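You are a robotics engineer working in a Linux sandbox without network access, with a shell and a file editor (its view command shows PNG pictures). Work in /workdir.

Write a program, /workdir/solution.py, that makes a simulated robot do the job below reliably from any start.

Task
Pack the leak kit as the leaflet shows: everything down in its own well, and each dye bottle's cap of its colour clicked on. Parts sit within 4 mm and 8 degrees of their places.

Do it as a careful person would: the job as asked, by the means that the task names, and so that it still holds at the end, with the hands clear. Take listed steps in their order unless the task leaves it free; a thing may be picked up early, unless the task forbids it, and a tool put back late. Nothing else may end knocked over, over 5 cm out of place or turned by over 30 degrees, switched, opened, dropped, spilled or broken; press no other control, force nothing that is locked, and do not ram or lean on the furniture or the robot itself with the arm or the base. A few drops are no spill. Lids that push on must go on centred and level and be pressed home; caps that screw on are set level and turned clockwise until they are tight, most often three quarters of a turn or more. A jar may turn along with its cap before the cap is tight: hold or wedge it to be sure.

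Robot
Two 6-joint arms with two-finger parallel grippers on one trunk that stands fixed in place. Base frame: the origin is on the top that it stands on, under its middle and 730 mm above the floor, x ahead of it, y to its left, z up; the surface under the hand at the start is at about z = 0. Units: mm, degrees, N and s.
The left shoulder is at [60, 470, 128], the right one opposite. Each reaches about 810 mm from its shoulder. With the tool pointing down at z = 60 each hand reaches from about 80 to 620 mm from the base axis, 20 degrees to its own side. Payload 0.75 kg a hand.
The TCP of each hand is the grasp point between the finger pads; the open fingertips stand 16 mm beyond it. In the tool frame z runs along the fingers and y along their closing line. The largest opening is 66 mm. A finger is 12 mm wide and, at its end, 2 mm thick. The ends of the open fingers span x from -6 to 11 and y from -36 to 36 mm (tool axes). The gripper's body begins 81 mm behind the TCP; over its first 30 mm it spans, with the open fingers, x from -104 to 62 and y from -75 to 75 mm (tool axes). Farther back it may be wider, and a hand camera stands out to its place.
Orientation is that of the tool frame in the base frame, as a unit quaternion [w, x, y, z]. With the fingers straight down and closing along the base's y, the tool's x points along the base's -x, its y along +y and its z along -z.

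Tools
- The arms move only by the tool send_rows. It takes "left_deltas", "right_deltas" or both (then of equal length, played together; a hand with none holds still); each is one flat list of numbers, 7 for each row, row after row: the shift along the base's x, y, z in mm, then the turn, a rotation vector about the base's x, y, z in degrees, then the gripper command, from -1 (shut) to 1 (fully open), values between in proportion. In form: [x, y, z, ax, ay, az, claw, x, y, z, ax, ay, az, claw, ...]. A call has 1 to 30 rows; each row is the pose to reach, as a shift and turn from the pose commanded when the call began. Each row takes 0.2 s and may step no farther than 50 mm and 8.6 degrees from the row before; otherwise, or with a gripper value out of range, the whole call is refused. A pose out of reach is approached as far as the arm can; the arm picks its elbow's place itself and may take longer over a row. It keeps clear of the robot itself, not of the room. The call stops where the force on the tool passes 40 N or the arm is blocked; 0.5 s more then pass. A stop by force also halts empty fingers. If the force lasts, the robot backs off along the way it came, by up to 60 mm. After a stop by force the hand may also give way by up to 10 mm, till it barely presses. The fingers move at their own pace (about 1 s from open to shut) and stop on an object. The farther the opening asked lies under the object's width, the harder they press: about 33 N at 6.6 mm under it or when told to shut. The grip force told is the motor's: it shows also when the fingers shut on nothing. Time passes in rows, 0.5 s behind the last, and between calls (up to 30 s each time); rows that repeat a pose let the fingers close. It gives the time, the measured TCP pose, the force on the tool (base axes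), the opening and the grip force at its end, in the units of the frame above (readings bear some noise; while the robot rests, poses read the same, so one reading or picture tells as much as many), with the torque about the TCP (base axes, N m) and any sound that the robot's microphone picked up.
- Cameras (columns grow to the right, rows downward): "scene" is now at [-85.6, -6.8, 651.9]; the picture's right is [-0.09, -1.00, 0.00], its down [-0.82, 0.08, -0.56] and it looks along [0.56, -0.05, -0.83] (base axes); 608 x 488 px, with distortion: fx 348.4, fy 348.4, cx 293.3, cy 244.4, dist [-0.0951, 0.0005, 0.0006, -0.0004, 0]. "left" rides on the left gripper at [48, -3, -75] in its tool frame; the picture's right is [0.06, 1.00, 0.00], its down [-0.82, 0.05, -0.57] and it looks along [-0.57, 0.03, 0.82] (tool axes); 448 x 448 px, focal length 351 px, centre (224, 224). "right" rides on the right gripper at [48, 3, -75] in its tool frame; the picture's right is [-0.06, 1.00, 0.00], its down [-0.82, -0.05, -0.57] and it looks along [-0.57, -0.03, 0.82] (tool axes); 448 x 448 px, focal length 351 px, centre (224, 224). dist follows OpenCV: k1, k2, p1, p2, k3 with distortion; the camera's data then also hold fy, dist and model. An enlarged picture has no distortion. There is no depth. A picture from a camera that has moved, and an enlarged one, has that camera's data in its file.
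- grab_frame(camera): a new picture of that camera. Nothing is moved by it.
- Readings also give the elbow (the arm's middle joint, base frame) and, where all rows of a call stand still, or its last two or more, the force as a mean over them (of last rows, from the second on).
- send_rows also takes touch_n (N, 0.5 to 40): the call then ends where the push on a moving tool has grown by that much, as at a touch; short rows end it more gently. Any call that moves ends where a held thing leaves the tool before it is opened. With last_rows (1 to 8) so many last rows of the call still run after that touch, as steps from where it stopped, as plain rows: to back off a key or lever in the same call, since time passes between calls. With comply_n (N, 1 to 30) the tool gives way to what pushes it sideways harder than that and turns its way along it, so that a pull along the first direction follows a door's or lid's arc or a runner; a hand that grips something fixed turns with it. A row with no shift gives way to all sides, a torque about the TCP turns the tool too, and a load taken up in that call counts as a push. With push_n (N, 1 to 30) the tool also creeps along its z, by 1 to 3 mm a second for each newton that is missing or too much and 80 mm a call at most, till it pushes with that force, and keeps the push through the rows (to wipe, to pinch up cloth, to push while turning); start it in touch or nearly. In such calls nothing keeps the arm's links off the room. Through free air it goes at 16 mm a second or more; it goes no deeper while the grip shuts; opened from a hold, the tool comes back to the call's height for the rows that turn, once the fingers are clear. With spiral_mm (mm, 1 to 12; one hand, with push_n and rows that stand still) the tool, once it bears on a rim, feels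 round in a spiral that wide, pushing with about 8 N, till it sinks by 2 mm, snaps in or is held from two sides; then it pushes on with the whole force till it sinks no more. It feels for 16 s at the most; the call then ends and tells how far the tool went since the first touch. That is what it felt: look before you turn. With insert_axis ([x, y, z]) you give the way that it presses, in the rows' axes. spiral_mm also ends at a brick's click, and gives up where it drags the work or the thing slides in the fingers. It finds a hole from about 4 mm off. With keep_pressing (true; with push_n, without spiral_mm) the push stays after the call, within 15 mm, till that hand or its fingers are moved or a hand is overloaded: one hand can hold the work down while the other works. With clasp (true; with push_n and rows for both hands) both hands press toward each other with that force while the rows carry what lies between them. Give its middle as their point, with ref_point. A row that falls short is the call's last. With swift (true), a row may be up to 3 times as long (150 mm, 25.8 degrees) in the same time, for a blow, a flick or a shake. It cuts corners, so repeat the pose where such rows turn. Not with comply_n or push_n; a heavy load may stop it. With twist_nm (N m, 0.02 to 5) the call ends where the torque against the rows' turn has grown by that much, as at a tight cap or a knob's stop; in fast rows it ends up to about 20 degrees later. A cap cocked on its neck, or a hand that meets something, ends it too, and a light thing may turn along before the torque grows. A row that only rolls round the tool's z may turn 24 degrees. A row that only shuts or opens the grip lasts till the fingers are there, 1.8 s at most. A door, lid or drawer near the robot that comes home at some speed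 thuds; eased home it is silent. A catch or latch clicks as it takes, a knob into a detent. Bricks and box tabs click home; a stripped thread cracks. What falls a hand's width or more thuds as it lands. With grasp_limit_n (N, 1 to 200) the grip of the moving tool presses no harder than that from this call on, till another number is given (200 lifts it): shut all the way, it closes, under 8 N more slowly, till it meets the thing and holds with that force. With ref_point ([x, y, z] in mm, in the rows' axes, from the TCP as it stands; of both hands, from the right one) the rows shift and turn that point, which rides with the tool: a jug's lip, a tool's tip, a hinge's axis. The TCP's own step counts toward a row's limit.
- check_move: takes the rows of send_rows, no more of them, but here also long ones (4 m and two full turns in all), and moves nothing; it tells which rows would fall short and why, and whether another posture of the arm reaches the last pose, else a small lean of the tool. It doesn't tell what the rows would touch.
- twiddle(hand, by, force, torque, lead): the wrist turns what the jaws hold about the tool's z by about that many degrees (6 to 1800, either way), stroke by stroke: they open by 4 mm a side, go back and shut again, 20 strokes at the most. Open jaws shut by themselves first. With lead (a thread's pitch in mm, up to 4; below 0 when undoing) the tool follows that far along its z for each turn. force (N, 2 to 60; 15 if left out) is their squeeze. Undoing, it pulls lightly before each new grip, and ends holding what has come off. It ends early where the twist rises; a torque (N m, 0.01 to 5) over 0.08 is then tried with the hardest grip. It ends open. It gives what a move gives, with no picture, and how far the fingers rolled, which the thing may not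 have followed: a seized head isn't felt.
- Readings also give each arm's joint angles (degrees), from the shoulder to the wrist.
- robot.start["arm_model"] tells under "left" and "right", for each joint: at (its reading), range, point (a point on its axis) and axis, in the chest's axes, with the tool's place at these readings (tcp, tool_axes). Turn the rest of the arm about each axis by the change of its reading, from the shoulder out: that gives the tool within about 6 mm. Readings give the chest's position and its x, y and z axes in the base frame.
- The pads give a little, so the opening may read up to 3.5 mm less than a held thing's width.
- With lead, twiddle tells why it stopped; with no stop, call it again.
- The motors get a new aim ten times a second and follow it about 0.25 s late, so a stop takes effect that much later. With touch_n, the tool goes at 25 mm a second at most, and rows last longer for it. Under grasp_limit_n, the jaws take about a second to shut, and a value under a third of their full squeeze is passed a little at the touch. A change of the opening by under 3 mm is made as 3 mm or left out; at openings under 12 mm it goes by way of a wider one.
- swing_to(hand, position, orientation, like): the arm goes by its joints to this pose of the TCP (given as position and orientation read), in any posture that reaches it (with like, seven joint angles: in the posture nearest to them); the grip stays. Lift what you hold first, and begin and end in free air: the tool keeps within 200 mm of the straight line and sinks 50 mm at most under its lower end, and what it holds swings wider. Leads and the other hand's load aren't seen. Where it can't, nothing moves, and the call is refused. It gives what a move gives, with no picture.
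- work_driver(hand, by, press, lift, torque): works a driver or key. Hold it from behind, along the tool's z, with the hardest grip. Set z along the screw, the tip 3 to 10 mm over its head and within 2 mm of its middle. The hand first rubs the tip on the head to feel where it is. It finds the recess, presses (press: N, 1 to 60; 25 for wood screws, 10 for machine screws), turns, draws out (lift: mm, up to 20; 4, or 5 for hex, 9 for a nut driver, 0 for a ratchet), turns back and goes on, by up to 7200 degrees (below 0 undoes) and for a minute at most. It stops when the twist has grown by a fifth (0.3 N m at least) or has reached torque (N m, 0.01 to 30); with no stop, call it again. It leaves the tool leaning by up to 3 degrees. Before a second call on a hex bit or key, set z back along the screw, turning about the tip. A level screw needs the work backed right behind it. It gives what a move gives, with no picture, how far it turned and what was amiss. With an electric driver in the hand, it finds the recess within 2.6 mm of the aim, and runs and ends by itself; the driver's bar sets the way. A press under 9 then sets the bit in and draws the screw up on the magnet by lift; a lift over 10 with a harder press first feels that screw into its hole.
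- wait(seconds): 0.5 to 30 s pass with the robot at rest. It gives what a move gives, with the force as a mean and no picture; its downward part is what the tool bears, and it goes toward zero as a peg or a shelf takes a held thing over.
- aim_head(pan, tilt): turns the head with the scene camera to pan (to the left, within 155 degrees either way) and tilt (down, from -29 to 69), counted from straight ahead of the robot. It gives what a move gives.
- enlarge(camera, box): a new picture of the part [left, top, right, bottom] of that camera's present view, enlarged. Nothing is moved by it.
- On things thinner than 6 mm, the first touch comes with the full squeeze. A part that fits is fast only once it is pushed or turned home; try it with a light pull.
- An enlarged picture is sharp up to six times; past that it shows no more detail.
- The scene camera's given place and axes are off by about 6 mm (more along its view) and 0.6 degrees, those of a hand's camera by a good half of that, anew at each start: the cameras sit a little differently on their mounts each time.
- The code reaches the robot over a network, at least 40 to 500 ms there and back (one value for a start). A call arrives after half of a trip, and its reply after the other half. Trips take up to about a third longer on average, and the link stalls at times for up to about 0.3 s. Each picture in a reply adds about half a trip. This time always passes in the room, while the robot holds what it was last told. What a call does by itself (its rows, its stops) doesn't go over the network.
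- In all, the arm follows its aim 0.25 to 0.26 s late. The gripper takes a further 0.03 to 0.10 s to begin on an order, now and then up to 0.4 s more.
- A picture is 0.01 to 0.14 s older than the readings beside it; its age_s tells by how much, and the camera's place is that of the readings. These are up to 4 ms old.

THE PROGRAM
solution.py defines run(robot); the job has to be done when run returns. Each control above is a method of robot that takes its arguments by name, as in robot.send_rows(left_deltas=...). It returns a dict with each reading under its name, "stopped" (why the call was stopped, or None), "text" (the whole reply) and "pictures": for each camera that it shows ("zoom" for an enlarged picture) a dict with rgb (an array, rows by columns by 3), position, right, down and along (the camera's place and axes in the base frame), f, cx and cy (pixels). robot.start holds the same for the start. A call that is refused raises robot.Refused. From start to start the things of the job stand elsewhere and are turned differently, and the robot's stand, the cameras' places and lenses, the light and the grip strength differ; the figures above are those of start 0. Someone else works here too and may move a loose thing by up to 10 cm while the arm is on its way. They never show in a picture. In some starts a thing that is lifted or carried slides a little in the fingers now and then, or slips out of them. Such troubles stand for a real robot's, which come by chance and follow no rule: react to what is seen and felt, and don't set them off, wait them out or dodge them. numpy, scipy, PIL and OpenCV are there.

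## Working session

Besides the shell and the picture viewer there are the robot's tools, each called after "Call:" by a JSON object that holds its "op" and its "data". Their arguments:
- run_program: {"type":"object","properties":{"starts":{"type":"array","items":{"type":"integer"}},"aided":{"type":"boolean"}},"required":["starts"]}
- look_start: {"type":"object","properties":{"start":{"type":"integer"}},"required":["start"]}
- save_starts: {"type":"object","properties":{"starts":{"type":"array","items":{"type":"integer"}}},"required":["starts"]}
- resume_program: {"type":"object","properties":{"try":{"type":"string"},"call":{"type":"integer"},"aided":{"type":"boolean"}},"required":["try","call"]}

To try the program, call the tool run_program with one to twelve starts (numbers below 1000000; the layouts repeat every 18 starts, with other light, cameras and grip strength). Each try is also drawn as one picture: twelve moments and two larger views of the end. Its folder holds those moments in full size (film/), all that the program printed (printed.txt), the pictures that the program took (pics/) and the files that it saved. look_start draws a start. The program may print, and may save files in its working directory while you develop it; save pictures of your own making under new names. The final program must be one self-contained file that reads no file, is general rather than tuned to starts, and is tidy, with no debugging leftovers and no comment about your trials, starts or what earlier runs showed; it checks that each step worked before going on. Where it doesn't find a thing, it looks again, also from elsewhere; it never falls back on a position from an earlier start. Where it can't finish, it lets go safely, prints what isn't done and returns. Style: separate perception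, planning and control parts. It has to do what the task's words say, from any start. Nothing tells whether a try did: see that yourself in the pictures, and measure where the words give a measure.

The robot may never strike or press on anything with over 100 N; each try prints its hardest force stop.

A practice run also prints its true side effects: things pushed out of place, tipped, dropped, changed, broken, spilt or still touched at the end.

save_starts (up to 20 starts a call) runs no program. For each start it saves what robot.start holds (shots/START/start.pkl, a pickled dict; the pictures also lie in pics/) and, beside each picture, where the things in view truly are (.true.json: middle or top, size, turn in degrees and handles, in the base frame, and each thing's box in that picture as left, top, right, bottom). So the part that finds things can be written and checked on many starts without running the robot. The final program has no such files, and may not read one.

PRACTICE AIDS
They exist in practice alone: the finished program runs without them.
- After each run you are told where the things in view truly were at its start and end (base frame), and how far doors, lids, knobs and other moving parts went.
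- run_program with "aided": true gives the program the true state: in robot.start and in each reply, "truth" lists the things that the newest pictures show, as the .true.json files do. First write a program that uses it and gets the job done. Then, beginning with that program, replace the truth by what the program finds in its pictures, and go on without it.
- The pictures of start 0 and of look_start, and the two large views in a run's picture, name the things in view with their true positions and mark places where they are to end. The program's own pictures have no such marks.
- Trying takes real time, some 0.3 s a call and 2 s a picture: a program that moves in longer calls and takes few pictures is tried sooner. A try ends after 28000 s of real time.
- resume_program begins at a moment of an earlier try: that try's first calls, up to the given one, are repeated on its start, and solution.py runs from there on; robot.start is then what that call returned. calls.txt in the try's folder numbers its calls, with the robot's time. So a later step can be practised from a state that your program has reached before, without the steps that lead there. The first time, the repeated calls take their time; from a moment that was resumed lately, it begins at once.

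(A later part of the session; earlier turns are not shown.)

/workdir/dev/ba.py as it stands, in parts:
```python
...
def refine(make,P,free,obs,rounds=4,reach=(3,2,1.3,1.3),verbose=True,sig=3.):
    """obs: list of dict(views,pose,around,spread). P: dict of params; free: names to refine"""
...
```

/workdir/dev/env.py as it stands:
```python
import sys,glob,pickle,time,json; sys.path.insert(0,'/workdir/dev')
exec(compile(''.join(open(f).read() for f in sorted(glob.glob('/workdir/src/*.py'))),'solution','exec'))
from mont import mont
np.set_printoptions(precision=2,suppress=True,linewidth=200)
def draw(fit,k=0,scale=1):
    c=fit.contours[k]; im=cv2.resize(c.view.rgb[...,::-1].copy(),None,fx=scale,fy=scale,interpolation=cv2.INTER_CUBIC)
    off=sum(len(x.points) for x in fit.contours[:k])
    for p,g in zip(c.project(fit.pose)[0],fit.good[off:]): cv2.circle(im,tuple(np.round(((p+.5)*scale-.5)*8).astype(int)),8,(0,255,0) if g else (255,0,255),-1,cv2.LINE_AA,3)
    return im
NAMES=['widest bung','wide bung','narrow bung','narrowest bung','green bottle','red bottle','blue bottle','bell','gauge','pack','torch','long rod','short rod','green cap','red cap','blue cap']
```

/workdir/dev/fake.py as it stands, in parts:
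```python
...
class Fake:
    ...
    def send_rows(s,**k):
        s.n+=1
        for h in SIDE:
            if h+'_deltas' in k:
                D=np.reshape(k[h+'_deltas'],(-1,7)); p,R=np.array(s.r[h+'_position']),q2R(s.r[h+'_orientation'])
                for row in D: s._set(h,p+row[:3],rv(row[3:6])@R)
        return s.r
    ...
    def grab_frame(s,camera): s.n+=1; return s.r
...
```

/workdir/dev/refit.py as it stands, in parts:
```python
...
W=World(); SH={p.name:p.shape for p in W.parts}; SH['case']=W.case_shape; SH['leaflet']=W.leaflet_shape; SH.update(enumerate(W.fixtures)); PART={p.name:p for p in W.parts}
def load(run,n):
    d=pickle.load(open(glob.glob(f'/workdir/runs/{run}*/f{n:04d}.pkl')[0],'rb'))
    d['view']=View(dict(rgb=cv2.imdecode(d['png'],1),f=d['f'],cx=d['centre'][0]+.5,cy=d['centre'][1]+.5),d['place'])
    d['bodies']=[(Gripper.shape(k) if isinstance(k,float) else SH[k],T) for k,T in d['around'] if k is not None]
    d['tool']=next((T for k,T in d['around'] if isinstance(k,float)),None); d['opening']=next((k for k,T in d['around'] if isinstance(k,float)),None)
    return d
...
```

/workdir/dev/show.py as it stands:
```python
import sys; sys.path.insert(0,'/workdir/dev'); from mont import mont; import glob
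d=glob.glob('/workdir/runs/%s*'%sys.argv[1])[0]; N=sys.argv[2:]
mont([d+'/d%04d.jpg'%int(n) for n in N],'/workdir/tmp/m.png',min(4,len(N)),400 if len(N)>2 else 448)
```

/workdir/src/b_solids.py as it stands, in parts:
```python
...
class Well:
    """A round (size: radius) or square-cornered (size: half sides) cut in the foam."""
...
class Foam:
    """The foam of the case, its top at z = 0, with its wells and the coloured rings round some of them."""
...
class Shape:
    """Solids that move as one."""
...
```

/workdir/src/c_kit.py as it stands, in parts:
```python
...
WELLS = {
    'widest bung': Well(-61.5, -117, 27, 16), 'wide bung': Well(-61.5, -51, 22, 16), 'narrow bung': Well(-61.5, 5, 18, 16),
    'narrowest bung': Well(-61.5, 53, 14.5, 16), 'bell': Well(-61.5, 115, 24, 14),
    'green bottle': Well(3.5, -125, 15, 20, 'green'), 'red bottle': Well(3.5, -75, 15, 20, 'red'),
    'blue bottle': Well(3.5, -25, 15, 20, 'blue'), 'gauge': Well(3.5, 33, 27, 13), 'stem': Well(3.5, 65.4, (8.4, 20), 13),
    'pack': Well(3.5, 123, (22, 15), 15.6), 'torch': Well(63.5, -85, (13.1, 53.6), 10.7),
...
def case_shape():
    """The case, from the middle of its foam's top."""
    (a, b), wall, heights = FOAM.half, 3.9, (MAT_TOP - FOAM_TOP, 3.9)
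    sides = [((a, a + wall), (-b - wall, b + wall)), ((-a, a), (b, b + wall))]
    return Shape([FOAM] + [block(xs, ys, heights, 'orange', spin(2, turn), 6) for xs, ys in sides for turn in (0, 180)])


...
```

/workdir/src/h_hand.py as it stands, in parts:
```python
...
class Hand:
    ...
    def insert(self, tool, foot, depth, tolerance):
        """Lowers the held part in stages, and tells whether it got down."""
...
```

```bash
cd /workdir; sed -n '/calibrated right/,$p' runs/016_start7/log.txt | head -75 | cut -c1-150
```

```text
 113 #61 calibrated right 7 [ 0.5  0.1 -0.1 -0.9  0.9 -1.  -1.   0.9  2.5  0.1  0.2  0.  -1.4  0.6 -1.2 -0.4  0.3  0.2]
 121 #65 TAKE widest bung left [629.8 419.4  36.8] tilt 50 w 17.00 q [-7.8 38.5 80.9 57.5 53.3 79.3]
 125 #67 DRIFT [-1.4 -0.7 -0.6]
 125 #67    fit widest bung d31 q0.91/307 [-0.3  0.2  0.6 -0.1  1.   0.1]
 127 #69 DRIFT [-0.7 -0.7 -0.6]
 127 #69    fit widest bung d32 q0.91/232 [-0.1  0.2  0.1 -0.2 -0.2 -0.4]
 132 #72    line [ 0.1 -1.3 -0.4  0.1  0.1] -> [-0.4 -0.  -0.4  0.2  0.2] h10 2
 136 #75    lower [ 1.5 -0.9 -0.7  0.3 -0.3 -0.2] 3
 138 #76    grip 0.00 -> 12.40 11.70
 140 #78 DRIFT [-1.5 -0.6 -0.7]
 140 #78    held d33 q0.81/116 [0.4 0.1 0.5 0.1 0.6 0.4] w 12.00 sq
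 140 #78   taken True TRUE [12.5 -1.3  0.5] tilt 2 yaw -55.0
 140 #78 SET widest bung final cost 4.94 tilt 50 lift 0.0 q [48.7 33.6 86.9 58.7 37.2 92.3]
 146 #80 DRIFT [-1.7 -0.6 -0.5]
 146 #80    case d34 q0.73/103 [-0.1  0.2 -0.2  0.   0.   0.1]
 146 #80    held d35 q0.86/126 [ 0.3  0.1 -0.1  0.  -0.8 -0. ] w 12.00 sq
 148 #81    line [-0.1 -1.2 -1.1  0.3 -0. ] -> [ 0.1  0.1 -0.7  0.2 -0. ] h10 1
 148 #82 DRIFT [-1.4 -0.5 -0.6]
 148 #82    case d36 q0.89/76 [-0.1  0.   0.2 -0.   0.   0. ]
 148 #82    held d37 q0.86/128 [ 0.1  0.  -0.1 -0.1 -0.2 -0.1] w 12.00 sq
 148 #82    line [ 0.2 -0.  -0.9  0.1  0. ] -> [ 0.2 -0.  -0.9  0.1  0. ] h10 0
 150 #83    lower [ 0.1 -0.1  0.7  1.2 -0.  -0. ] 1
 152 #84    lower [-0.4  0.1 -0.6  1.7  0.6  0. ] 1
 153 #85    lower [-1.  -0.2  0.2  1.8  0.8 -0. ] 1
 153 #86 DRIFT [-1.1 -0.4 -0.7]
 153 #86    held d38 q0.84/128 [-0.1  0.   0.1  0.1  0.  -0.1] w 12.00 sq
 156 #88    grip 35.00 -> 35.00 0.10
 159 #91 DRIFT [-1.1  0.1 -0.5]
 159 #91    case d39 q0.88/203 [-0.  -0.3 -0.2 -0.1 -0.1 -0. ]
 159 #91    fit widest bung d40 q0.92/205 [ 1.1 -0.1 -1.4  1.1  0.3 -0.3]
 159 #91 PACKED widest bung [ 1.1 -0.1 -1.4  1.1  0.3 -0.3] TRUE [ 6.  -1.9 -0.6] tilt 0 yaw -90.0
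 166 #95 TAKE wide bung right [ 278.1 -173.3   25.1] tilt 7 w 17.00 q [ 49.1  10.3 114.3   8.5  52.8  83.2]
 170 #97 DRIFT [ 0.2 -0.7 -0.2]
 170 #97    fit wide bung d41 q0.64/321 [-1.2  0.9  1.3 -0.2 -0.3  3. ]
 170 #97    fit wide bung d42 q0.85/305 [-1.1  0.9  3.   0.9 -7.1  3.8]
 173 #99 DRIFT [ 0.1 -0.7 -0.3]
 173 #99    fit wide bung d43 q0.88/301 [-0.6 -0.3  0.5 -1.1  0.3 -0.3]
 178 #103    line [ 1.1 -0.   0.1 -0.1 -0.1] -> [-0.4  0.3 -0.2  0.3  0.2] h7 3
 180 #104    lower [-0.4 -0.1 -0.4  0.3 -0.  -0.4] 1
 182 #105    grip 0.00 -> 12.20 12.00
 184 #107 DRIFT [-0.  -0.6  0. ]
 184 #107    held d44 q0.90/188 [-1.6  0.   0.5 -1.4  1.9  0.1] w 12.00 sq
 184 #107   taken True TRUE [ 4.9 -1.2 -0.9] tilt 13 yaw 145.0
 184 #107 SET wide bung final cost 0.09 tilt 8 lift 0.0 q [ 55.8  48.5  44.5   6.4  80.2 146.6]
 189 #109 DRIFT [-0.6 -1.3 -0.2]
 189 #109    case d45 q0.82/231 [ 0.2  0.2  0.1  0.  -0.  -0. ]
 189 #109    held d46 q0.80/177 [-0.2 -0.1  0.1 -0.7  0.5 -0.1] w 12.00 sq
 195 #113    line [ 2.  -0.  -0.6  0.6 -0.1] -> [ 0.6  0.4 -0.5  0.   0.2] h12 4
 195 #114 DRIFT [-0.2 -1.1 -0.6]
 195 #114    case d47 q0.89/198 [-0.2 -0.3  0.2  0.   0.   0. ]
 195 #114    held d48 q0.81/177 [-0.1 -0.   0.1 -0.1  0.1 -0.1] w 12.00 sq
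 195 #114    line [ 0.3  0.  -0.6  0.2  0.1] -> [ 0.3  0.  -0.6  0.2  0.1] h12 0
 200 #117    lower [ 0.4  0.8  1.4  0.8 -0.4 -0.2] 3
 204 #120    lower [-0.3  0.3 -0.7  0.3  0.1 -0.2] 3
 208 #123    lower [-0.2  0.3  4.1  0.3  0.2 -0.2] 3
 208 #123 BLOCKED wide bung
 210 #125 DRIFT [-0.3 -1.   0.2]
 210 #125    case d49 q0.88/184 [-0.3 -0.3 -0.3 -0.   0.   0. ]
 210 #125    held d50 q0.81/182 [ 0.1 -0.  -0.   0.  -0.3  0. ] w 12.00 sq
 210 #125    line [-0.1 -0.1 -0.4  0.3  0.2] -> [-0.1 -0.1 -0.4  0.3  0.2] h8 0
 215 #128    lower [ 0.7  0.7  0.8  0.4 -0.3 -0.2] 3
 217 #130    lower [-0.3  0.1  1.1 -0.1  0.2 -0.2] 2
 222 #133    lower [ 2.1  1.9  4.3  0.  -0.1 -0.4] 3
 222 #133 BLOCKED wide bung
 223 #135 DRIFT [-0.5 -1.6 -0.3]
 223 #135    case d51 q0.86/146 [ 0.5  1.1  0.2  0.   0.  -0. ]
 223 #135    held d52 q0.82/180 [ 0.1 -0.  -0.7  0.2  0.4 -0. ] w 11.70 sq
 226 #137    line [-1.1 -1.4 -1.5  0.6  0.4] -> [-0.3  0.5 -1.1  0.3  0.4] h11 2
 226 #138 DRIFT [-0.5 -1.6  0.3]
 226 #138    case d53 q0.90/206 [-0.1 -0.1 -0.4 -0.   0.  -0.1]
 226 #138    held d54 q0.79/180 [ 0.1 -0.  -0.   0.1 -0.5 -0. ] w 11.70 sq
 226 #138    line [-0.3  0.7 -0.6  0.2  0.3] -> [-0.3  0.7 -0.6  0.2  0.3] h11 0
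 229 #139    lower [-0.6 -2.1 -0.2  0.1  0.1 -0.2] 1
 230 #140    lower [ 0.8 -0.6  1.   0.   0.1 -0.2] 1
 234 #143    lower [ 2.4  1.4  3.1  0.5  0.1 -0.4] 3
```

```bash
cd /workdir; sed -n '/calibrated right/,$p' runs/016_start10/log.txt | grep -v "case d\|held d" | head -70 | cut -c1-150
```

```text
 100 #61 calibrated right 7 [ -1.4   0.4  -0.2   4.5  -2.5   1.3 -16.5  -1.6   3.3   0.2  -0.2  -0.1   1.4  -0.5   1.3  -0.2  -0.2  -0.1]
 105 #65 TAKE widest bung left [545.4 169.9  36.1] tilt 50 w 17.00 q [ 37.8  26.9 101.7 -82.   14.7  95.5]
 109 #67 DRIFT [ 0.4  0.1 -0.5]
 109 #67    fit widest bung d31 q0.06/330 [-2.6 -2.6 -0.2 -0.3 -0.3 42.4]
 109 #67    fit widest bung d32 q0.09/333 [-3.5 -8.9  0.6  9.8 -1.5  5.4]
 109 #67 SETBACK it is not where it was
 115 #74 FOUND [('widest bung', [450.0, 163.0, 37.0])] missing [] 1.47
 115 #75    fit widest bung d33 q0.91/377 [-0.1  0.1 -0.4  0.1 -0.3 -0. ]
 115 #75 TAKE widest bung left [449.9 163.5  36.4] tilt 0 w 17.00 q [  39.1   32.9   75.    -2.4   71.5 -152.5]
 125 #78 DRIFT [ 1.3 -1.1 -0. ]
 125 #78    fit widest bung d34 q0.94/338 [-1.5  0.2  0.5 -0.2  0.4 -0.3]
 127 #80 DRIFT [ 1.1 -0.8 -0.1]
 127 #80    fit widest bung d35 q0.95/305 [-0.  -0.4  0.1 -0.  -0.1 -0.3]
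 131 #83    line [-1.1 -0.7  0.1  0.3 -0.1] -> [0.  0.  0.  0.2 0.4] h5 2
 134 #86    lower [ 0.1  0.2 -0.7 -0.  -0.3 -0.5] 3
 136 #87    grip 0.00 -> 13.00 12.90
 137 #89 DRIFT [ 0.9 -1.  -0. ]
 137 #89   taken True TRUE [ 6.3 -2.5  0.9] tilt 1 yaw -15.0
 137 #89 SET widest bung [373.  130.1  12. ] cost 14.16 tilt 0 lift 0.0 q [47.5 27.2 85.  -1.7 67.3 79.5]
 149 #92 DRIFT [ 0.3 -0.3 -0.6]
 151 #94    line [-0.1  1.4  0.1 -0.3 -0.1] -> [-0.9  0.3  0.2  0.3  0.2] h5 2
 151 #95    line [-0.8  0.3  0.3  0.1  0.2] -> [-0.8  0.3  0.3  0.1  0.2] h5 0
 153 #96    lower [ 0.6 -0.2 -0.1 -0.2 -0.1 -0.2] 1
 153 #97 DRIFT [ 0.2 -0.4  0. ]
 155 #99    grip 35.00 -> 34.90 0.10
 158 #102 DRIFT [ 0.2 -0.5  0.7]
 158 #102    fit widest bung d46 q0.92/319 [ 0.4 -0.1 -0.7 -0.1 -0.   0.1]
 158 #102 LEFT widest bung [  6.4 314.9 -14.7  -0.   -0.1 -59.8] TRUE [ 5.6 -3.   0.7] tilt 0 yaw -150.0
 158 #105 TAKE widest bung left [373.4 130.   36.3] tilt 50 w 17.00 q [30.5 44.6 69.2 39.7 94.8 56.1]
 162 #107 DRIFT [ 0.1 -0.5  0.7]
 162 #107    fit widest bung d47 q0.84/323 [-0.7 -0.5  0.6  0.4 -0.8 -0.3]
 164 #109 DRIFT [ 0.1 -0.3  0.6]
 164 #109    fit widest bung d48 q0.99/234 [ 0.4  0.1 -0.   0.1  0.1 -0.1]
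 169 #112    line [-1.4  0.6 -0.   0.5 -0.1] -> [0.6 0.1 0.2 0.1 0.2] h11 2
 170 #113    lower [ 0.6 -1.   0.1 -0.3 -0.6 -0.1] 1
 172 #114    grip 0.00 -> 12.80 12.80
 174 #116 DRIFT [ 0.2 -0.4  0.4]
 174 #116   taken True TRUE [ 4.6 -0.9 -0. ] tilt 2 yaw -150.0
 174 #116 SET widest bung final cost 3.22 tilt 49 lift 2.3 q [ 58.8  59.7  36.1  32.   44.4 135.5]
 179 #118 DRIFT [ 0.6 -1.1  0.6]
 181 #120    line [-0.7  1.8  0.3  0.9  0.6] -> [-0.  -0.7 -0.3 -0.1 -0.2] h2 2
 181 #121 DRIFT [ 0.7 -0.9  0.3]
 181 #121    line [ 0.1 -0.1  0.5 -0.2 -0. ] -> [ 0.1 -0.1  0.5 -0.2 -0. ] h1 0
 183 #122    lower [-1.1  1.  -3.8 -0.1  0.6 -0.1] 1
 183 #122    lower [-1.1  1.   0.5 -0.1  0.6 -0.1] 0
 186 #125    lower [-0.3 -3.2  1.4 -1.   0.7  0. ] 3
 186 #126 DRIFT [ 0.4 -1.3  0.4]
 188 #128    grip 35.00 -> 34.70 0.10
 191 #131 DRIFT [ 0.  -1.   0.9]
 191 #131    fit widest bung d56 q0.60/271 [-0.5 -1.9  0.9  0.3  0.2 -2.3]
 191 #131    fit widest bung d57 q0.75/259 [-0.8 -1.1  3.3  1.8  1.6 -3. ]
 191 #131 LEFT widest bung [-0.8 -1.1  3.3  1.8  1.6 -3. ] TRUE [ 5.8 -2.  -0.3] tilt 2 yaw -93.0
 199 #135 TAKE widest bung right [ 366.2 -186.    54.3] tilt 2 w 17.00 q [ 41.6  19.   94.8  -2.   68.8 130.8]
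 202 #137 DRIFT [ 0.6  0.3 -0. ]
 202 #137    fit widest bung d58 q0.78/325 [-0.2 -0.1  0.9 -0.1 -0.2 -0.4]
 204 #139 DRIFT [ 1.2  0.1 -0.3]
 204 #139    fit widest bung d59 q0.73/299 [-0.3 -0.1  0.1  0.2 -0.1  0.1]
 208 #142    line [-0.3 -0.9 -0.  -0.1  0. ] -> [-0.1  0.1 -0.1  0.5 -0.4] h6 2
 212 #145    lower [ 0.  -0.5 -0.4  0.  -0.5  0.4] 3
 214 #146    grip 0.00 -> 12.40 11.70
 216 #148 DRIFT [ 1.   0.4 -0.1]
 216 #148   taken True TRUE [ 7.7 -1.6  0.7] tilt 1 yaw -93.0
 216 #148 SET widest bung final cost 0.03 tilt 3 lift 0.0 q [ 41.8  18.   97.2  -2.3  64.9 127.4]
 216 #148    route 3.69 0.01
 217 #150 DRIFT [ 0.8  0.6 -0.2]
 226 #156    line [ 1.2  1.7  1.1 -0.4  0.8] -> [ 0.4 -0.2  0.5 -0.1  0.6] h11 6
 226 #157 DRIFT [ 1.   0.6 -0.3]
 229 #159    line [ 0.6  0.   1.1 -0.4  1.1] -> [-0.2 -0.7  1.  -0.1 -0. ] h12 2
 229 #160 DRIFT [ 0.6  0.5 -0.1]
 232 #162    line [ 1.6 -1.8  1.3 -0.3  0.7] -> [-0.5  0.1  1.3 -0.1  0.4] h11 2
```

```bash
cd /workdir; python3 dev/show.py 016_start7 38 40 46 48 50 52 54 56; sed -n '/calibrated right/,$p' runs/016_start10/log.txt | grep -v "case d\|held d\|DRIFT\|fit \|line " | sed -n 28,75p | cut -c1-130
```

```text
 216 #148    route 3.69 0.01
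 233 #163    lower [ 1.3  0.2  0.2 -1.4  0.3 -0.4] 1
 234 #164    lower [ 0.6 -0.5  0.8 -1.7  0.8 -0.4] 1
 236 #165    lower [ 2.  -0.   0.4 -1.6  0.5 -0.6] 1
 238 #168    grip 35.00 -> 34.80 0.00
 240 #171 PACKED widest bung [ 0.5 -0.1 -1.6 -0.1 -1.3 -1.9] TRUE [ 7.5 -3.   1.6] tilt 2 yaw -92.0
 240 #174 TAKE wide bung right [ 359.3 -297.9   36.8] tilt 0 w 17.00 q [ 30.7   9.3 112.5  -4.9  60.8 -62.4]
 258 #184    lower [ 0.6  0.1 -0.4  0.  -0.3  0.2] 1
 260 #185    grip 0.00 -> 12.40 12.20
 261 #187   taken True TRUE [ 6.8 -2.7 -0.4] tilt 3 yaw 90.0
 261 #187 SET wide bung final cost 0.03 tilt 0 lift 0.0 q [ 49.3  28.6  80.1  -4.9  74.1 -43.5]
 272 #195    lower [-2.1 -0.2  0.6 -0.7  0.8 -0.4] 1
 274 #196    lower [ 1.1  0.9  0.7 -0.8  0.3 -0.1] 1
 277 #199    lower [ 0.8 -0.2  0.7 -1.5  0.7 -0. ] 3
 279 #202    grip 35.00 -> 34.60 0.00
 282 #205 PACKED wide bung [ 1.1  0.6  0.4 -1.3  1.  -0.1] TRUE [ 6.7 -2.7  1.6] tilt 2 yaw 91.0
 288 #209 TAKE narrow bung left [268.5 212.4  24.8] tilt 15 w 34.00 q [ 60.5   8.1 122.9 -22.3  48.9 101.3]
 301 #219    lower [-0.5  0.7 -1.8  0.3 -0.1 -0.2] 1
 303 #220    grip 0.00 -> 26.40 10.10
 304 #222   taken True TRUE [ 5.1 -2.7 -0.4] tilt 3 yaw 39.0
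 304 #222 SET narrow bung [395.  152.1  12. ] cost 9.87 tilt 16 lift -0.0 q [  38.4   34.3   77.8   11.2   76.6 -128.8]
 318 #227    lower [ 0.5  0.5  0.5 -0.2 -0.4  0.6] 2
 320 #230    grip 52.00 -> 52.00 0.00
 322 #233 LEFT narrow bung [ 28.4 215.  -13.7  -0.2   0.3 -60.8] TRUE [ 5.4 -2.1 -0.3] tilt 0 yaw -151.0
 322 #236 TAKE narrow bung left [395.6 152.1  37.3] tilt 20 w 17.00 q [ 52.9  25.3  90.5 -24.1  62.6 -85.3]
 331 #242    lower [ 0.8  0.8 -0.3 -0.1 -0.2  0.1] 1
 334 #243    grip 0.00 -> 11.80 14.40
 335 #245   taken True TRUE [ 5.3 -2.  -1. ] tilt 2 yaw -150.0
 335 #245 SET narrow bung final cost 0.31 tilt 20 lift 0.0 q [ 56.6  46.9  49.9  10.3  66.2 146. ]
 365 #264    lower [-0.8  1.9  0.1  0.2  0.2 -0.7] 1
 366 #265    lower [ 0.8  0.3  1.1  0.1  0.  -0.7] 1
 370 #268    lower [ 2.4 -1.9  4.2 -0.4 -0.2 -0.6] 3
 370 #268 BLOCKED narrow bung
 391 #286    lower [-1.4  1.3 -2.  -0.   0.8 -0.6] 1
 392 #287    lower [-0.3 -0.3  0.9 -0.2  0.7 -0.5] 1
 396 #290    lower [ 1.9 -1.8  5.  -0.6  0.4 -0.4] 3
 396 #290 BLOCKED narrow bung
 407 #300    lower [-1.9  1.1  1.2  0.4  1.  -0.5] 1
 408 #301    lower [-0.3 -0.5 -0.4  0.5  0.9 -0.4] 1
 411 #304    lower [ 1.1 -2.7  1.6  0.1  0.5 -0.3] 3
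 414 #307    grip 35.00 -> 34.60 0.20
 416 #310 PACKED narrow bung [ 0.4 -0.5  0.3 -0.3  1.4 -1.3] TRUE [ 6.4 -2.6  2.7] tilt 1 yaw 89.0
 423 #314 TAKE narrowest bung right [ 451.3 -341.3   36.9] tilt 10 w 17.00 q [17.3 26.4 86.9 -0.6 78.3 22.4]
 435 #323    lower [ 0.4 -0.7 -0.8 -0.1 -0.2  0.3] 1
 437 #324    grip 0.00 -> 11.90 12.00
 439 #326   taken True TRUE [ 6.2 -1.5 -1.1] tilt 3 yaw 171.0
 439 #326 SET narrowest bung final cost 0.29 tilt 10 lift -0.0 q [ 53.3  39.   62.6   3.   73.6 138.4]
 448 #331    lower [-2.7 -0.8  0.3 -0.3  0.3 -0.7] 1
```

View /workdir/tmp/m.png

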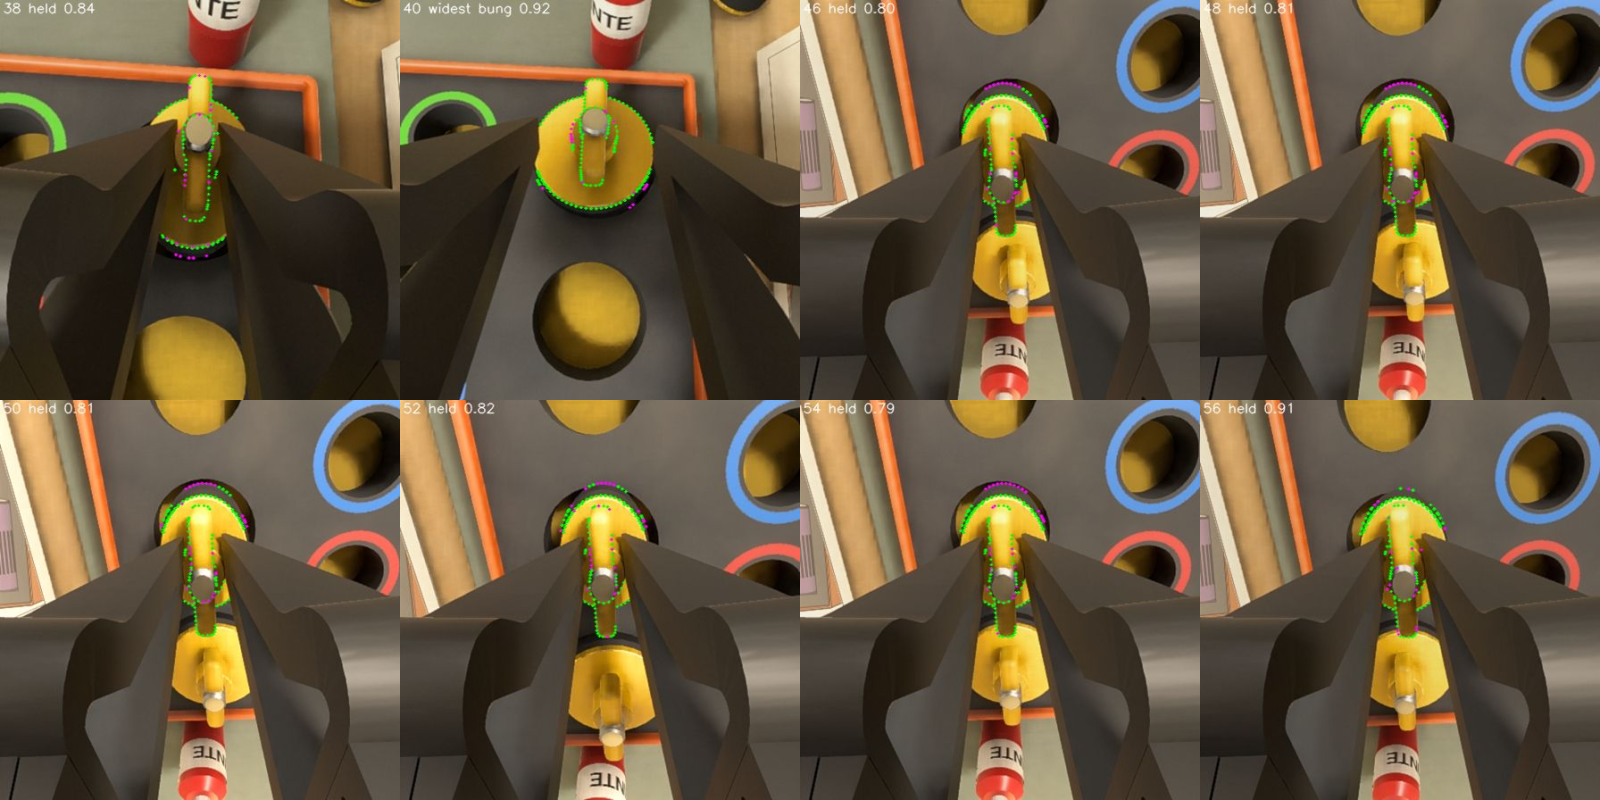

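```bash
cd /workdir; for s in 7 10; do grep -B1 BLOCKED runs/016_start$s/log.txt | grep lower | sed 's/.*lower//' | tr -s ' ' | cut -d' ' -f2-5 | tr '\n' ';' | cut -c1-900; echo; done; cat dev/caseba2.py | cut -c1-400; cat dev/ba.py | cut -c1-220
```

```text
[-0.2 0.3 4.1 0.3;[ 2.1 1.9 4.3;[ 2.4 1.4 3.1;[ 1.3 1.7 5.1;[ 2.2 3. 3.2;[ 2.9 1.4 3.3;[ 2.4 2.3 3.7;[ 4. 2.3 3.1;[ 0.9 1.8 6.4;[ 0.5 1.7 3.8;[ 0.4 -0.1 5.;[ 3.3 0.8 6.3;[ 0.8 3. 5.3;[ 1.9 2.6 2.6;[ 1.9 3.2 6.6;[ 1.9 3.2 3.2;[ 1.9 2.8 4.1;[ 1.9 1.3 2.8;[ 2.8 3.1 8.1;[-0.6 0.2 3.1 0.4;[-0.9 0.4 2.6 0.4;[-0.9 -1.5 3.4 0.4;[-0.5 0.4 5.1 0.7;[ 0.9 -0.9 3.;[ 3.8 3.8 7.5;[-2.1 -1.6 3.6 0.5;[ 0.4 0.7 3.2;[ 2.6 2.4 4.6;[ 0.3 0.2 2.9;[ 0.2 -0.2 2.7;[-0.4 -0.4 4.3 0.2;[ 2.6 2.8 3.7;[ 1.6 3. 3.4;[-0.5 0.4 4. 0.3;[-0.5 -0.7 5.5 0.7;[-0.6 -1.2 3.2 0.1;[-1. 0.4 3.4 0.7;[ 2.5 2.5 3.9;[1.9 3.2 7. 0.6;[ 1.3 0.3 6.1;[ 0.3 -0.7 4.1;[-0.2 -0.4 3.8 0.3;[ 0.2 -0.1 5.5;[ 0.8 -0. 5.3;[ 1.5 0.4 4.2;[-0.8 -3.3 3.1 0.;[-0.2 1. 3.6 0.3;[ 0.3 0.7 4.;

[ 2.4 -1.9 4.2;[ 1.9 -1.8 5.;[ 1.6 1.4 3.1;[ 1.9 1.1 5.4;[ 1.3 0.4 4.8;[ 1.2 3.4 5.4;[ 0.3 1.7 5.3;[-0.4 1.4 5.4 0.3;[ 0.5 1.4 3.7;[ 0.5 1.5 5.2;[ 0.9 0.1 5.3;[ 1.4 1.4 4.3;[ 1. 2.1 6.;[ 0.8 1.8 5.1;[ 1.5 1.7 4.8;[ 0. 1.1 5.5;[ 1.4 2.1 5.1;[ 0.8 1.4 4.2;[ 0.2 1.4 7.9;[-0.4 2.1 8. 0.5;[ 0.5 0.9 7.7;[-0.8 1.1 6.9 0.4;[ 0.1 1.7 8.7;[ 0.6 -0.2 8.9;[-0.2 0.3 8.6 0.7;[ 1.7 2.7 9.;[ 1.2 2.4 8.9;[ 0.6 1.6 8.9;[-1. 0.3 8.8 0.8;[ 1.2 1.7 8.8;[-1. 2.4 9. 0.9;[ 1.6 3.2 9.2;[ 1. 0.6 8.9;[ 0.7 0.6 9.2;[-0.5 0.3 8.9 0.1;[ 1.3 2. 8.6;[ 2.2 3.9 9.;[ 1.5 0.4 8.2;[-0.2 0.7 9.2 0.9;[1.3 0.5 8.6 0.3;[0. 0.7 8.5 0.4;[0.8 1.1 8.7 0.;[ 1.3 0.7 9.;[ 0.9 1.1 8.6;[ 2.3 1. 8.8;[ 1.1 2.7 9.4;[ 1. 2.3 9.2;[-1.1 1. 9.3 1.;[ 2.3 2.4 10.;[ 0.2 1.5 9.3;[ 0.8 2.2 9.3;

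exec(open('/workdir/dev/casefit.py').read().split("if __name__")[0]); exec(open('/workdir/dev/ba.py').read())
W1=dict(b52=(-65,-117,27,16),b42=(-65,-51,22,16),b34=(-65,5,18,16),b27=(-65,53,14.5,16),bell=(-65,115,24,14),
 green=(0,-125,15,20),red=(0,-75,15,20),blue=(0,-25,15,20),gauge=(0,33,27,13),stem=(0,65.4,(8.4,20),13),pack=(0,123,(22,15),15.6),
 torch=(60,-85,(13.1,53.6),10.7),lrod=(47,70,(8.1,67.3),5.7),srod=(77,70,(8.1,45.3),5.7))
P=dict(ox=-2,oy=0,hx=100.1,hy=157.1,r0=17.05,r1=21.2,rimh=3,wall=3.1)
def make(P):
    W={k:(v[0]-P['ox'],v[1]-P['oy'],*v[2:]) for k,v in W1.items()}
    return case_shape(W,(P['hx'],P['hy']),(P['r0'],P['r1']),P['rimh'],P['wall'])
if __name__=='__main__':
    obs=[]
    for r in (0,18):
        for x in [x for x in pickle.load(open(f'/workdir/runs/008_start{r}/log.pkl','rb'))['log'] if x['tag']=='cal'][r//18::2]:
            obs.append(dict(views=[View(x['pic'])],pose=pose([433,-70,43]),around=[(FING,toolpose(x)),(GROUND,np.eye(4))],spread=[20,20,20,4,4,4],reach=16))
    P=refine(make,P,list(P),obs,rounds=7,reach=(4.5,4.5,3,2,1.3))
    mont([draw(o['fit']) for o in obs[::11]],'/workdir/tmp/b.png',3)
    S=make(P); out={}
    for r in (0,18,36):
        D=pickle.load(open(f'/workdir/runs/008_start{r}/log.pkl','rb')); rec=[]
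        for x in D['log']:
            v=View(x['pic']); hand=x['cam']!='scene'
            f=Fit([v],S,pose([433,-70,43]),([(FING,toolpose(x))] if hand else [])+[(GROUND,np.eye(4))],[20,20,20,4,4,4],reach=16)
            f=Fit([v],S,f.pose,([(FING,toolpose(x))] if hand else [])+[(GROUND,np.eye(4))],[20,20,20,4,4,4],reach=3)
            if not hand: print(r,f.quality,f.pose[:3,3],rotvec(f.pose)); continue
            rec.append(dict(h=x['cam'],tag=x['tag'],quality=f.quality,case_in_cam=inverse(v.place)@f.pose,mount=inverse(toolpose(x))@v.place,**{k:D['moves'][x['k']][k] for k in('q','qc','F','T')},k=x['k'],prev=D['moves'][x['k']-1]['qc']))
        out[r]=rec; print(r,np.percentile([x['quality'] for x in rec],[0,5,50]))
    pickle.dump(out,open('/workdir/tmp/cal.pkl','wb'))
from scipy.spatial import cKDTree
def refine(make,P,free,obs,rounds=4,reach=(3,2,1.3,1.3),verbose=True,sig=3.):
    """obs: list of dict(views,pose,around,spread). P: dict of params; free: names to refine"""
    P=dict(P)
    for it in range(rounds):
        S=make(P); pert=[make({**P,k:P[k]+1e-3}) for k in free]
        H=np.eye(len(free))/sig**2; g=np.zeros(len(free)); Q=[]; E=[]
        rch=reach[min(it,len(reach)-1)]
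        for o in obs:
            f=Fit(o['views'],S,o['pose'],o['around'],o['spread'],reach=max(rch,o.pop('reach',0)))
            o['fit']=f
            if f.quality<.3: Q.append(f.quality); continue
            Q.append(f.quality)
            A=[];B=[];e=[];w=[]
            for c in f.contours:
                found,trust=c.search(f.pose,rch)
                err,sc=c.errors(f.pose,found); J=c.slopes(f.pose,f.centre())
                eye=(c.view.eye-f.pose[:3,3])@f.pose[:3,:3]
                p0=S.edges(eye)[0]; idx=cKDTree(p0).query(c.points)[1]
                cols=[]
                for s2 in pert:
                    p1=s2.edges(eye)[0]
                    d=(p1[idx]-p0[idx])/1e-3 if len(p1)==len(p0) else np.zeros((len(idx),3))
                    cols.append(((d@f.pose[:3,:3].T)*J[:,:3]).sum(1))
                width=np.maximum(.3*rch,.6/sc)
                A.append(J);B.append(np.array(cols).T);e.append(err);w.append(trust/(1+(err/width)**2)**2/width**2)
            A,B,e,w=(np.concatenate(x) for x in(A,B,e,w))
            U=np.linalg.inv((A.T*w)@A+np.diag(np.asarray(o['spread'],float)**-2.)); W=(A.T*w)@B
            H+=(B.T*w)@B-W.T@U@W; g+=(B.T*w)@e-W.T@U@((A.T*w)@e); E.append(np.median(np.abs(e)))
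        st=np.linalg.solve(H,g); sd=np.sqrt(np.diag(np.linalg.inv(H)))
        for k,s in zip(free,st): P[k]+=float(np.clip(s,-3,3))
        if verbose: print('round',it,'q %.3f min %.2f'%(np.mean(Q),np.min(Q)),'med err %.3f'%np.mean(E),'max step %.2f'%np.abs(st).max(),flush=True)
    if verbose: print(' '.join('%s=%.2f%s'%(k,P[k],'?' if s>.3 else '') for k,s in zip(free,sd)))
    return P
```

```bash
cd /workdir/dev; cat > v.py <<'EOF'
from refit import *
exec(open('ba.py').read())
obs=[]
for r in ('016_start7','016_start10'):
    for n in range(17,31):
        d=load(r,n) if glob.glob(f'/workdir/runs/{r}/f{n:04d}.pkl') else None
        if d and d['shape']=='case': obs.append(dict(views=[d['view']],pose=d['pose'],around=d['bodies'],spread=[5,5,5,1,1,1],reach=3))
print(len(obs))
P={}
for k,w in WELLS.items():
    P[k+'.d']=float(w.depth)
    P[k+'.x'],P[k+'.y']=w.centre
    for i,s in enumerate(np.atleast_1d(w.size)): P[k+'.s%d'%i]=float(s)
def make(P):
    ws=[Well(P[k+'.x'],P[k+'.y'],(P[k+'.s0'],P[k+'.s1']) if w.size.ndim else P[k+'.s0'],P[k+'.d'],w.ring) for k,w in WELLS.items()]
    return Shape([Foam((98.3,155),ws,(17.05,21.25))]+W.case_shape.solids[1:])
for k in P:
    if k.endswith(('s0','s1')): P[k]+=.013
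P=refine(make,P,[k for k in P if k[-1] in 'd01'],obs,rounds=4,reach=(3,2,1.3,1.3))
EOF
timeout 500 python3 v.py
```

```text
28
round 0 q 0.877 min 0.77 med err 0.145 max step 0.59
round 1 q 0.876 min 0.77 med err 0.134 max step 0.07
round 2 q 0.875 min 0.77 med err 0.131 max step 0.08
round 3 q 0.874 min 0.77 med err 0.131 max step 0.05
widest bung.d=15.85 widest bung.s0=26.98 wide bung.d=15.83 wide bung.s0=22.00 narrow bung.d=15.79 narrow bung.s0=18.00 narrowest bung.d=15.77 narrowest bung.s0=14.50 bell.d=13.85 bell.s0=24.02 green bottle.d=19.98 green bottle.s0=15.04 red bottle.d=20.09 red bottle.s0=15.15 blue bottle.d=20.11 blue bottle.s0=15.15 gauge.d=12.90 gauge.s0=27.02 stem.d=12.34 stem.s0=8.40 stem.s1=19.97 pack.d=15.58 pack.s0=22.10 pack.s1=15.11 torch.d=10.60 torch.s0=13.15 torch.s1=53.89 long rod.d=5.61 long rod.s0=8.14 long rod.s1=67.43 short rod.d=5.59 short rod.s0=8.12 short rod.s1=45.41
```

```bash
cd /workdir; cat > solution.py <<'EOF'
import numpy as np, cv2
def run(robot):
    print(list(robot.start)[:40])
    def snap(n):
        r=robot.grab_frame(camera='right'); cv2.imwrite('p%d.png'%n,r['pictures']['right']['rgb'][...,::-1])
        print([(t['name'],t['centre'],t['tilt']) for t in r['truth'] if t['name'].startswith('wide') or 'case' in t['name']])
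        return r
    r=snap(0); print(list(r))
    for n,w in enumerate((16,30)):
        r=robot.send_rows(right_deltas=[0,0,0,0,0,0,w/33-1]*4); print(r['right_position'],r['right_gripper_width']); snap(n+1)
EOF
```

```text
(no output)
```

Call:
{"op": "resume_program", "data": {"try": "016_start7", "call": 123, "aided": true}}

```text
start 7: the program ran to its end; ended at 214 s after 5 calls; force stops 0; side effects: kit bung wide is still touched; picture: runs/017_start7/film.png
truly, at the start (base frame, mm): widest drain bung middle [638.0, 416.0, 37.0], turned -55.0 degrees; wide drain bung middle [282.0, -174.0, 28.0], turned 146.0 degrees; narrow drain bung middle [309.0, 353.0, 37.0], turned 11.0 degrees; narrowest drain bung middle [595.0, -172.0, 37.0], turned 7.0 degrees; dye bottle middle [465.0, 386.0, 48.0], turned 21.0 degrees; dye bottle middle [364.0, -115.0, 48.0], turned 46.0 degrees; dye bottle middle [422.0, 281.0, 48.0], turned 124.0 degrees; sniffer bell middle [323.0, -294.0, 38.0], turned -24.0 degrees; pressure gauge middle [545.0, -312.0, 25.0], turned 175.0 degrees; smoke pellet pack middle [492.0, 471.0, 30.0], turned -6.0 degrees; purple torch middle [605.0, -60.0, 31.0], turned 90.0 degrees; long listening rod middle [605.0, 95.0, 26.0], turned 90.0 degrees; short listening rod middle [606.0, 250.0, 26.0], turned 90.0 degrees; bottle cap middle [638.0, -314.0, 22.0], turned 159.0 degrees; bottle cap middle [650.0, 347.0, 22.0], turned 119.0 degrees; bottle cap middle [391.0, -301.0, 22.0], turned -164.0 degrees
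truly, at the end (base frame, mm): widest drain bung middle [374.0, -37.0, 49.0], turned -90.0 degrees; wide drain bung middle [373.0, 30.0, 53.0], turned 90.0 degrees; narrow drain bung middle [309.0, 353.0, 37.0], turned 11.0 degrees; narrowest drain bung middle [595.0, -172.0, 37.0], turned 7.0 degrees; dye bottle middle [465.0, 386.0, 48.0], turned 21.0 degrees; dye bottle middle [364.0, -115.0, 48.0], turned 46.0 degrees; dye bottle middle [422.0, 281.0, 48.0], turned 124.0 degrees; sniffer bell middle [323.0, -294.0, 38.0], turned -24.0 degrees; pressure gauge middle [545.0, -312.0, 25.0], turned 175.0 degrees; smoke pellet pack middle [492.0, 471.0, 30.0], turned -6.0 degrees; long listening rod middle [605.0, 95.0, 26.0], turned 90.0 degrees; short listening rod middle [606.0, 250.0, 26.0], turned 90.0 degrees; bottle cap middle [638.0, -314.0, 22.0], turned 159.0 degrees; bottle cap middle [650.0, 347.0, 22.0], turned 119.0 degrees; leak kit case middle [433.0, 80.0, 29.0], turned 90.0 degrees; leak kit job board middle [485.0, 80.0, 16.0], turned 90.0 degrees
['stopped', 'text', 'time_s', 'left_position', 'left_orientation', 'left_contact_force', 'left_torque', 'left_gripper_width', 'left_grip_force', 'left_joint angles', 'left_elbow', 'right_position', 'right_orientation', 'right_contact_force', 'right_torque', 'right_gripper_width', 'right_grip_force', 'right_joint angles', 'right_elbow', "right joints allow a turn about the tool's z of", 'chest position', 'chest axes', 'head pan, tilt', 'truth', 'pictures', 'arm_model']
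[('widest drain bung', [374.0, -37.0, 49.0], 0), ('wide drain bung', [373.0, 29.0, 56.0], 0), ('leak kit case', [433.0, 80.0, 29.0], 0)]
['stopped', 'text', 'taken', 'truth', 'pictures']
[372.4, 28.8, 72.1] 15.9
[('widest drain bung', [374.0, -37.0, 49.0], 0), ('wide drain bung', [373.0, 30.0, 54.0], 1), ('leak kit case', [433.0, 80.0, 29.0], 0)]
[372.5, 28.8, 70.1] 29.7
[('widest drain bung', [374.0, -37.0, 49.0], 0), ('wide drain bung', [373.0, 30.0, 53.0], 2), ('leak kit case', [433.0, 80.0, 29.0], 0)]
```

```bash
cd /workdir; python3 -c "
import sys; sys.path.insert(0,'dev'); import cv2,numpy as np
ims=[cv2.resize(cv2.imread('runs/017_start7/p%d.png'%k)[60:290,110:340],(520,520),interpolation=cv2.INTER_CUBIC) for k in range(3)]
cv2.imwrite('tmp/m.png',(255*(np.hstack(ims)/255.)**.6).astype('uint8'))"; tail -c 700 runs/017_start7/printed.txt | head -3
```

```text
ght_grip_force', 'right_joint angles', 'right_elbow', "right joints allow a turn about the tool's z of", 'chest position', 'chest axes', 'head pan, tilt', 'truth', 'pictures', 'arm_model']
[('widest drain bung', [374.0, -37.0, 49.0], 0), ('wide drain bung', [373.0, 29.0, 56.0], 0), ('leak kit case', [433.0, 80.0, 29.0], 0)]
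['stopped', 'text', 'taken', 'truth', 'pictures']
```

View /workdir/tmp/m.png

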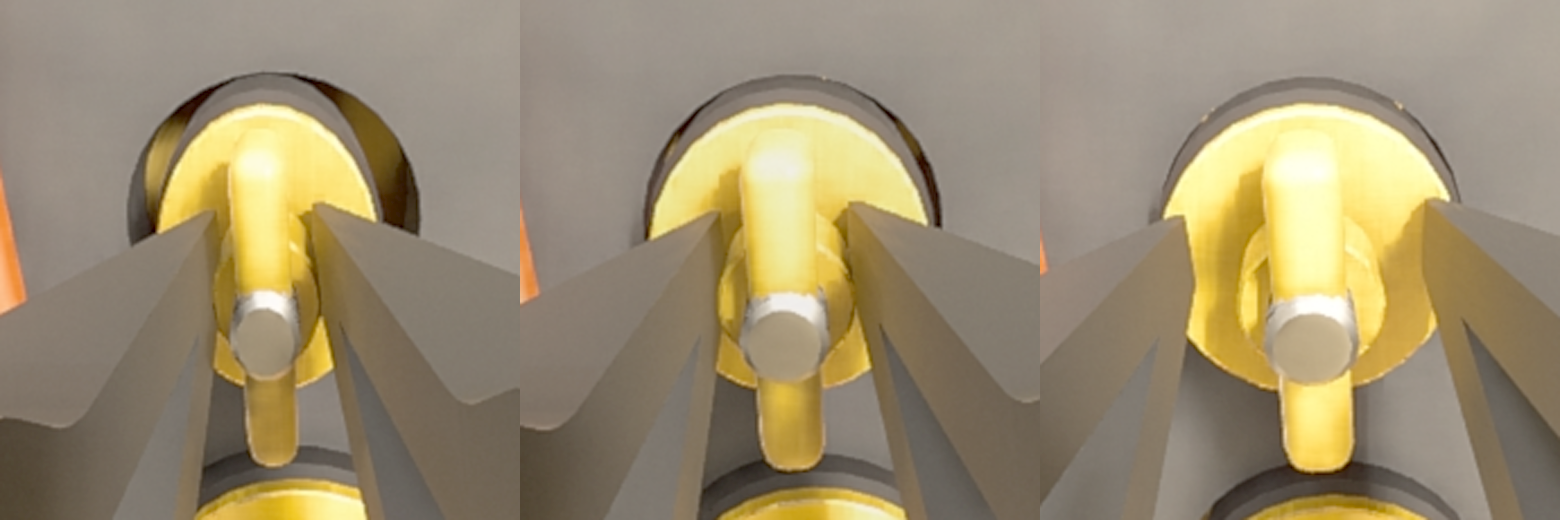

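```bash
cd /workdir; ls runs/017_start7 runs/017_start7/film; python3 -c "
import cv2; im=cv2.imread('runs/017_start7/film.png'); print(im.shape)"; python3 -c "
import json; d=json.load(open('shots/7/pics/000_scene.true.json')); print({k:v for k,v in d.items() if k!='things'}); print(d['things'][0]); print(d['things'][1])"
```

```text
runs/017_start7:
calls.txt
film
film.png
p0.png
p1.png
p2.png
pics
printed.txt
solution.py

runs/017_start7/film:
00_0s.png
01_20s.png
02_31s.png
03_50s.png
04_67s.png
05_85s.png
06_102s.png
07_114s.png
08_135s.png
09_166s.png
10_189s.png
11_214s.png
(1000, 1280, 3)
{'time_s': 0.0}
{'name': 'widest drain bung', 'centre': [638.0, 416.0, 37.0], 'size': [52.0, 52.0, 50.0], 'yaw': -55.0, 'tilt': 0, 'foot_top_z': [12.0, 62.0], 'box': [124, 180, 142, 202]}
{'name': 'wide drain bung', 'centre': [282.0, -174.0, 28.0], 'size': [42.0, 42.0, 50.0], 'yaw': 146.0, 'tilt': 11, 'foot_top_z': [-2.0, 58.0], 'box': [363, 294, 385, 319]}
```

View /workdir/runs/017_start7/film.png

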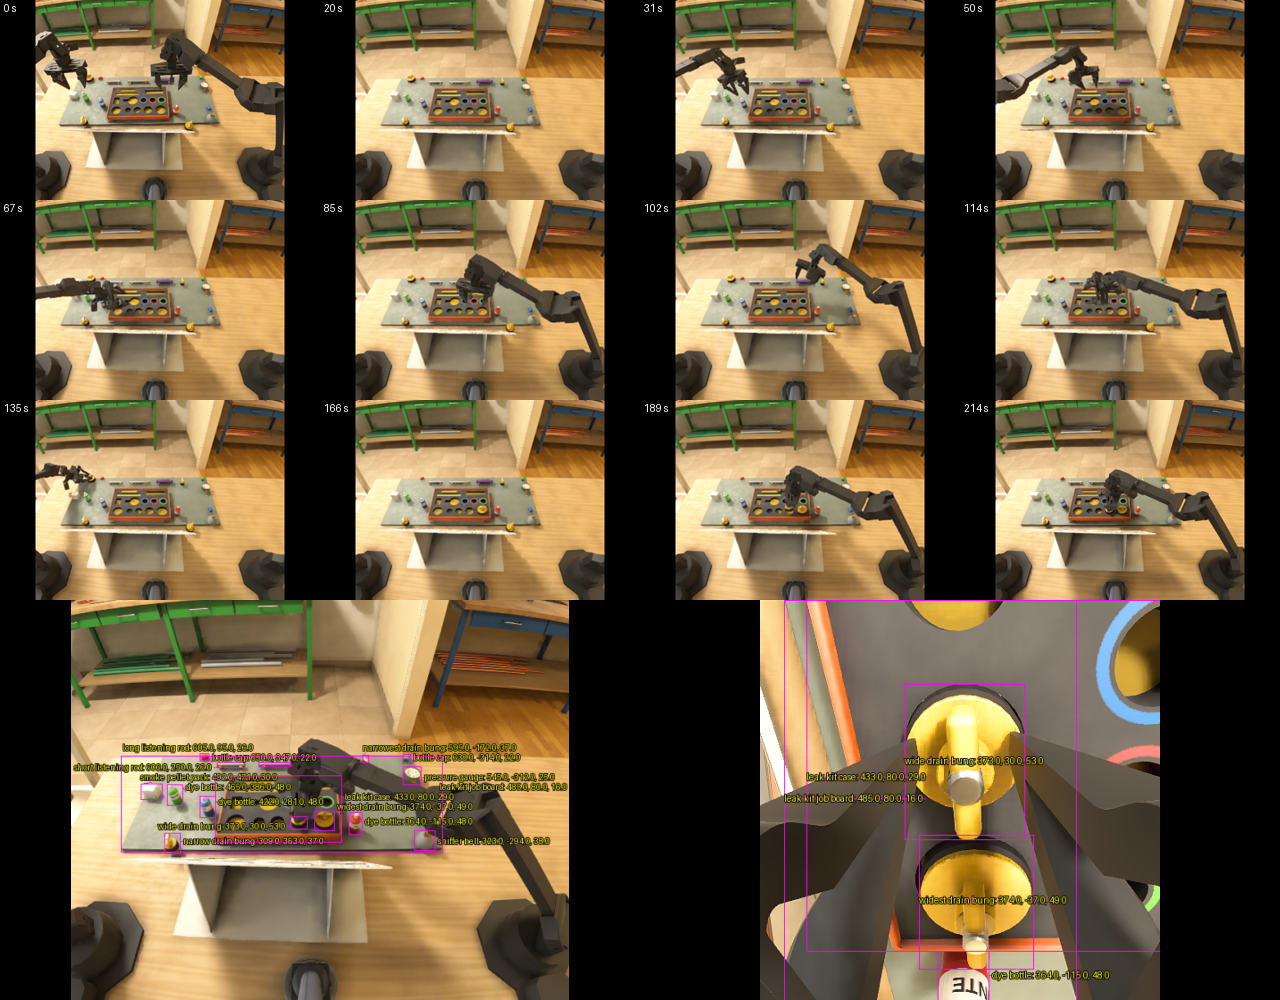

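```bash
cd /workdir; cat > solution.py <<'EOF'
import numpy as np, cv2
def run(robot):
    def go(tag,rows,g,**k):
        r=robot.send_rows(right_deltas=[v for p in rows for v in (*p,0,0,0,g)],**k)
        t=[(t['centre'],t['tilt']) for t in robot.grab_frame(camera='right')['truth'] if t['name'].startswith('wide d')]
        print(tag,r['right_position'],r['right_gripper_width'],*t)
    print(robot.start['right_position'])
    u=np.array([.53,.85,0]); v=np.array([-.85,.53,0]); o=0*u; z=np.array([0,0,1.])
    go('tang',[4*v,4*v,-4*v,-4*v,o,o],-1)
    go('in',[-3*u]*2,-1)
    go('in',[-3*u]*2,-1)
    go('in',[-3*u]*2,-1)
    go('back',[9*u]*2,-1)
    go('open',[o]*2,.1)
    go('up',[20*z,40*z,55*z],.1)
    go('shut',[o]*3,-1)
    for k in range(5): go('down',[-8*z-(20*z if k==0 else 0)]*2,-1)
EOF
```

```text
(no output)
```

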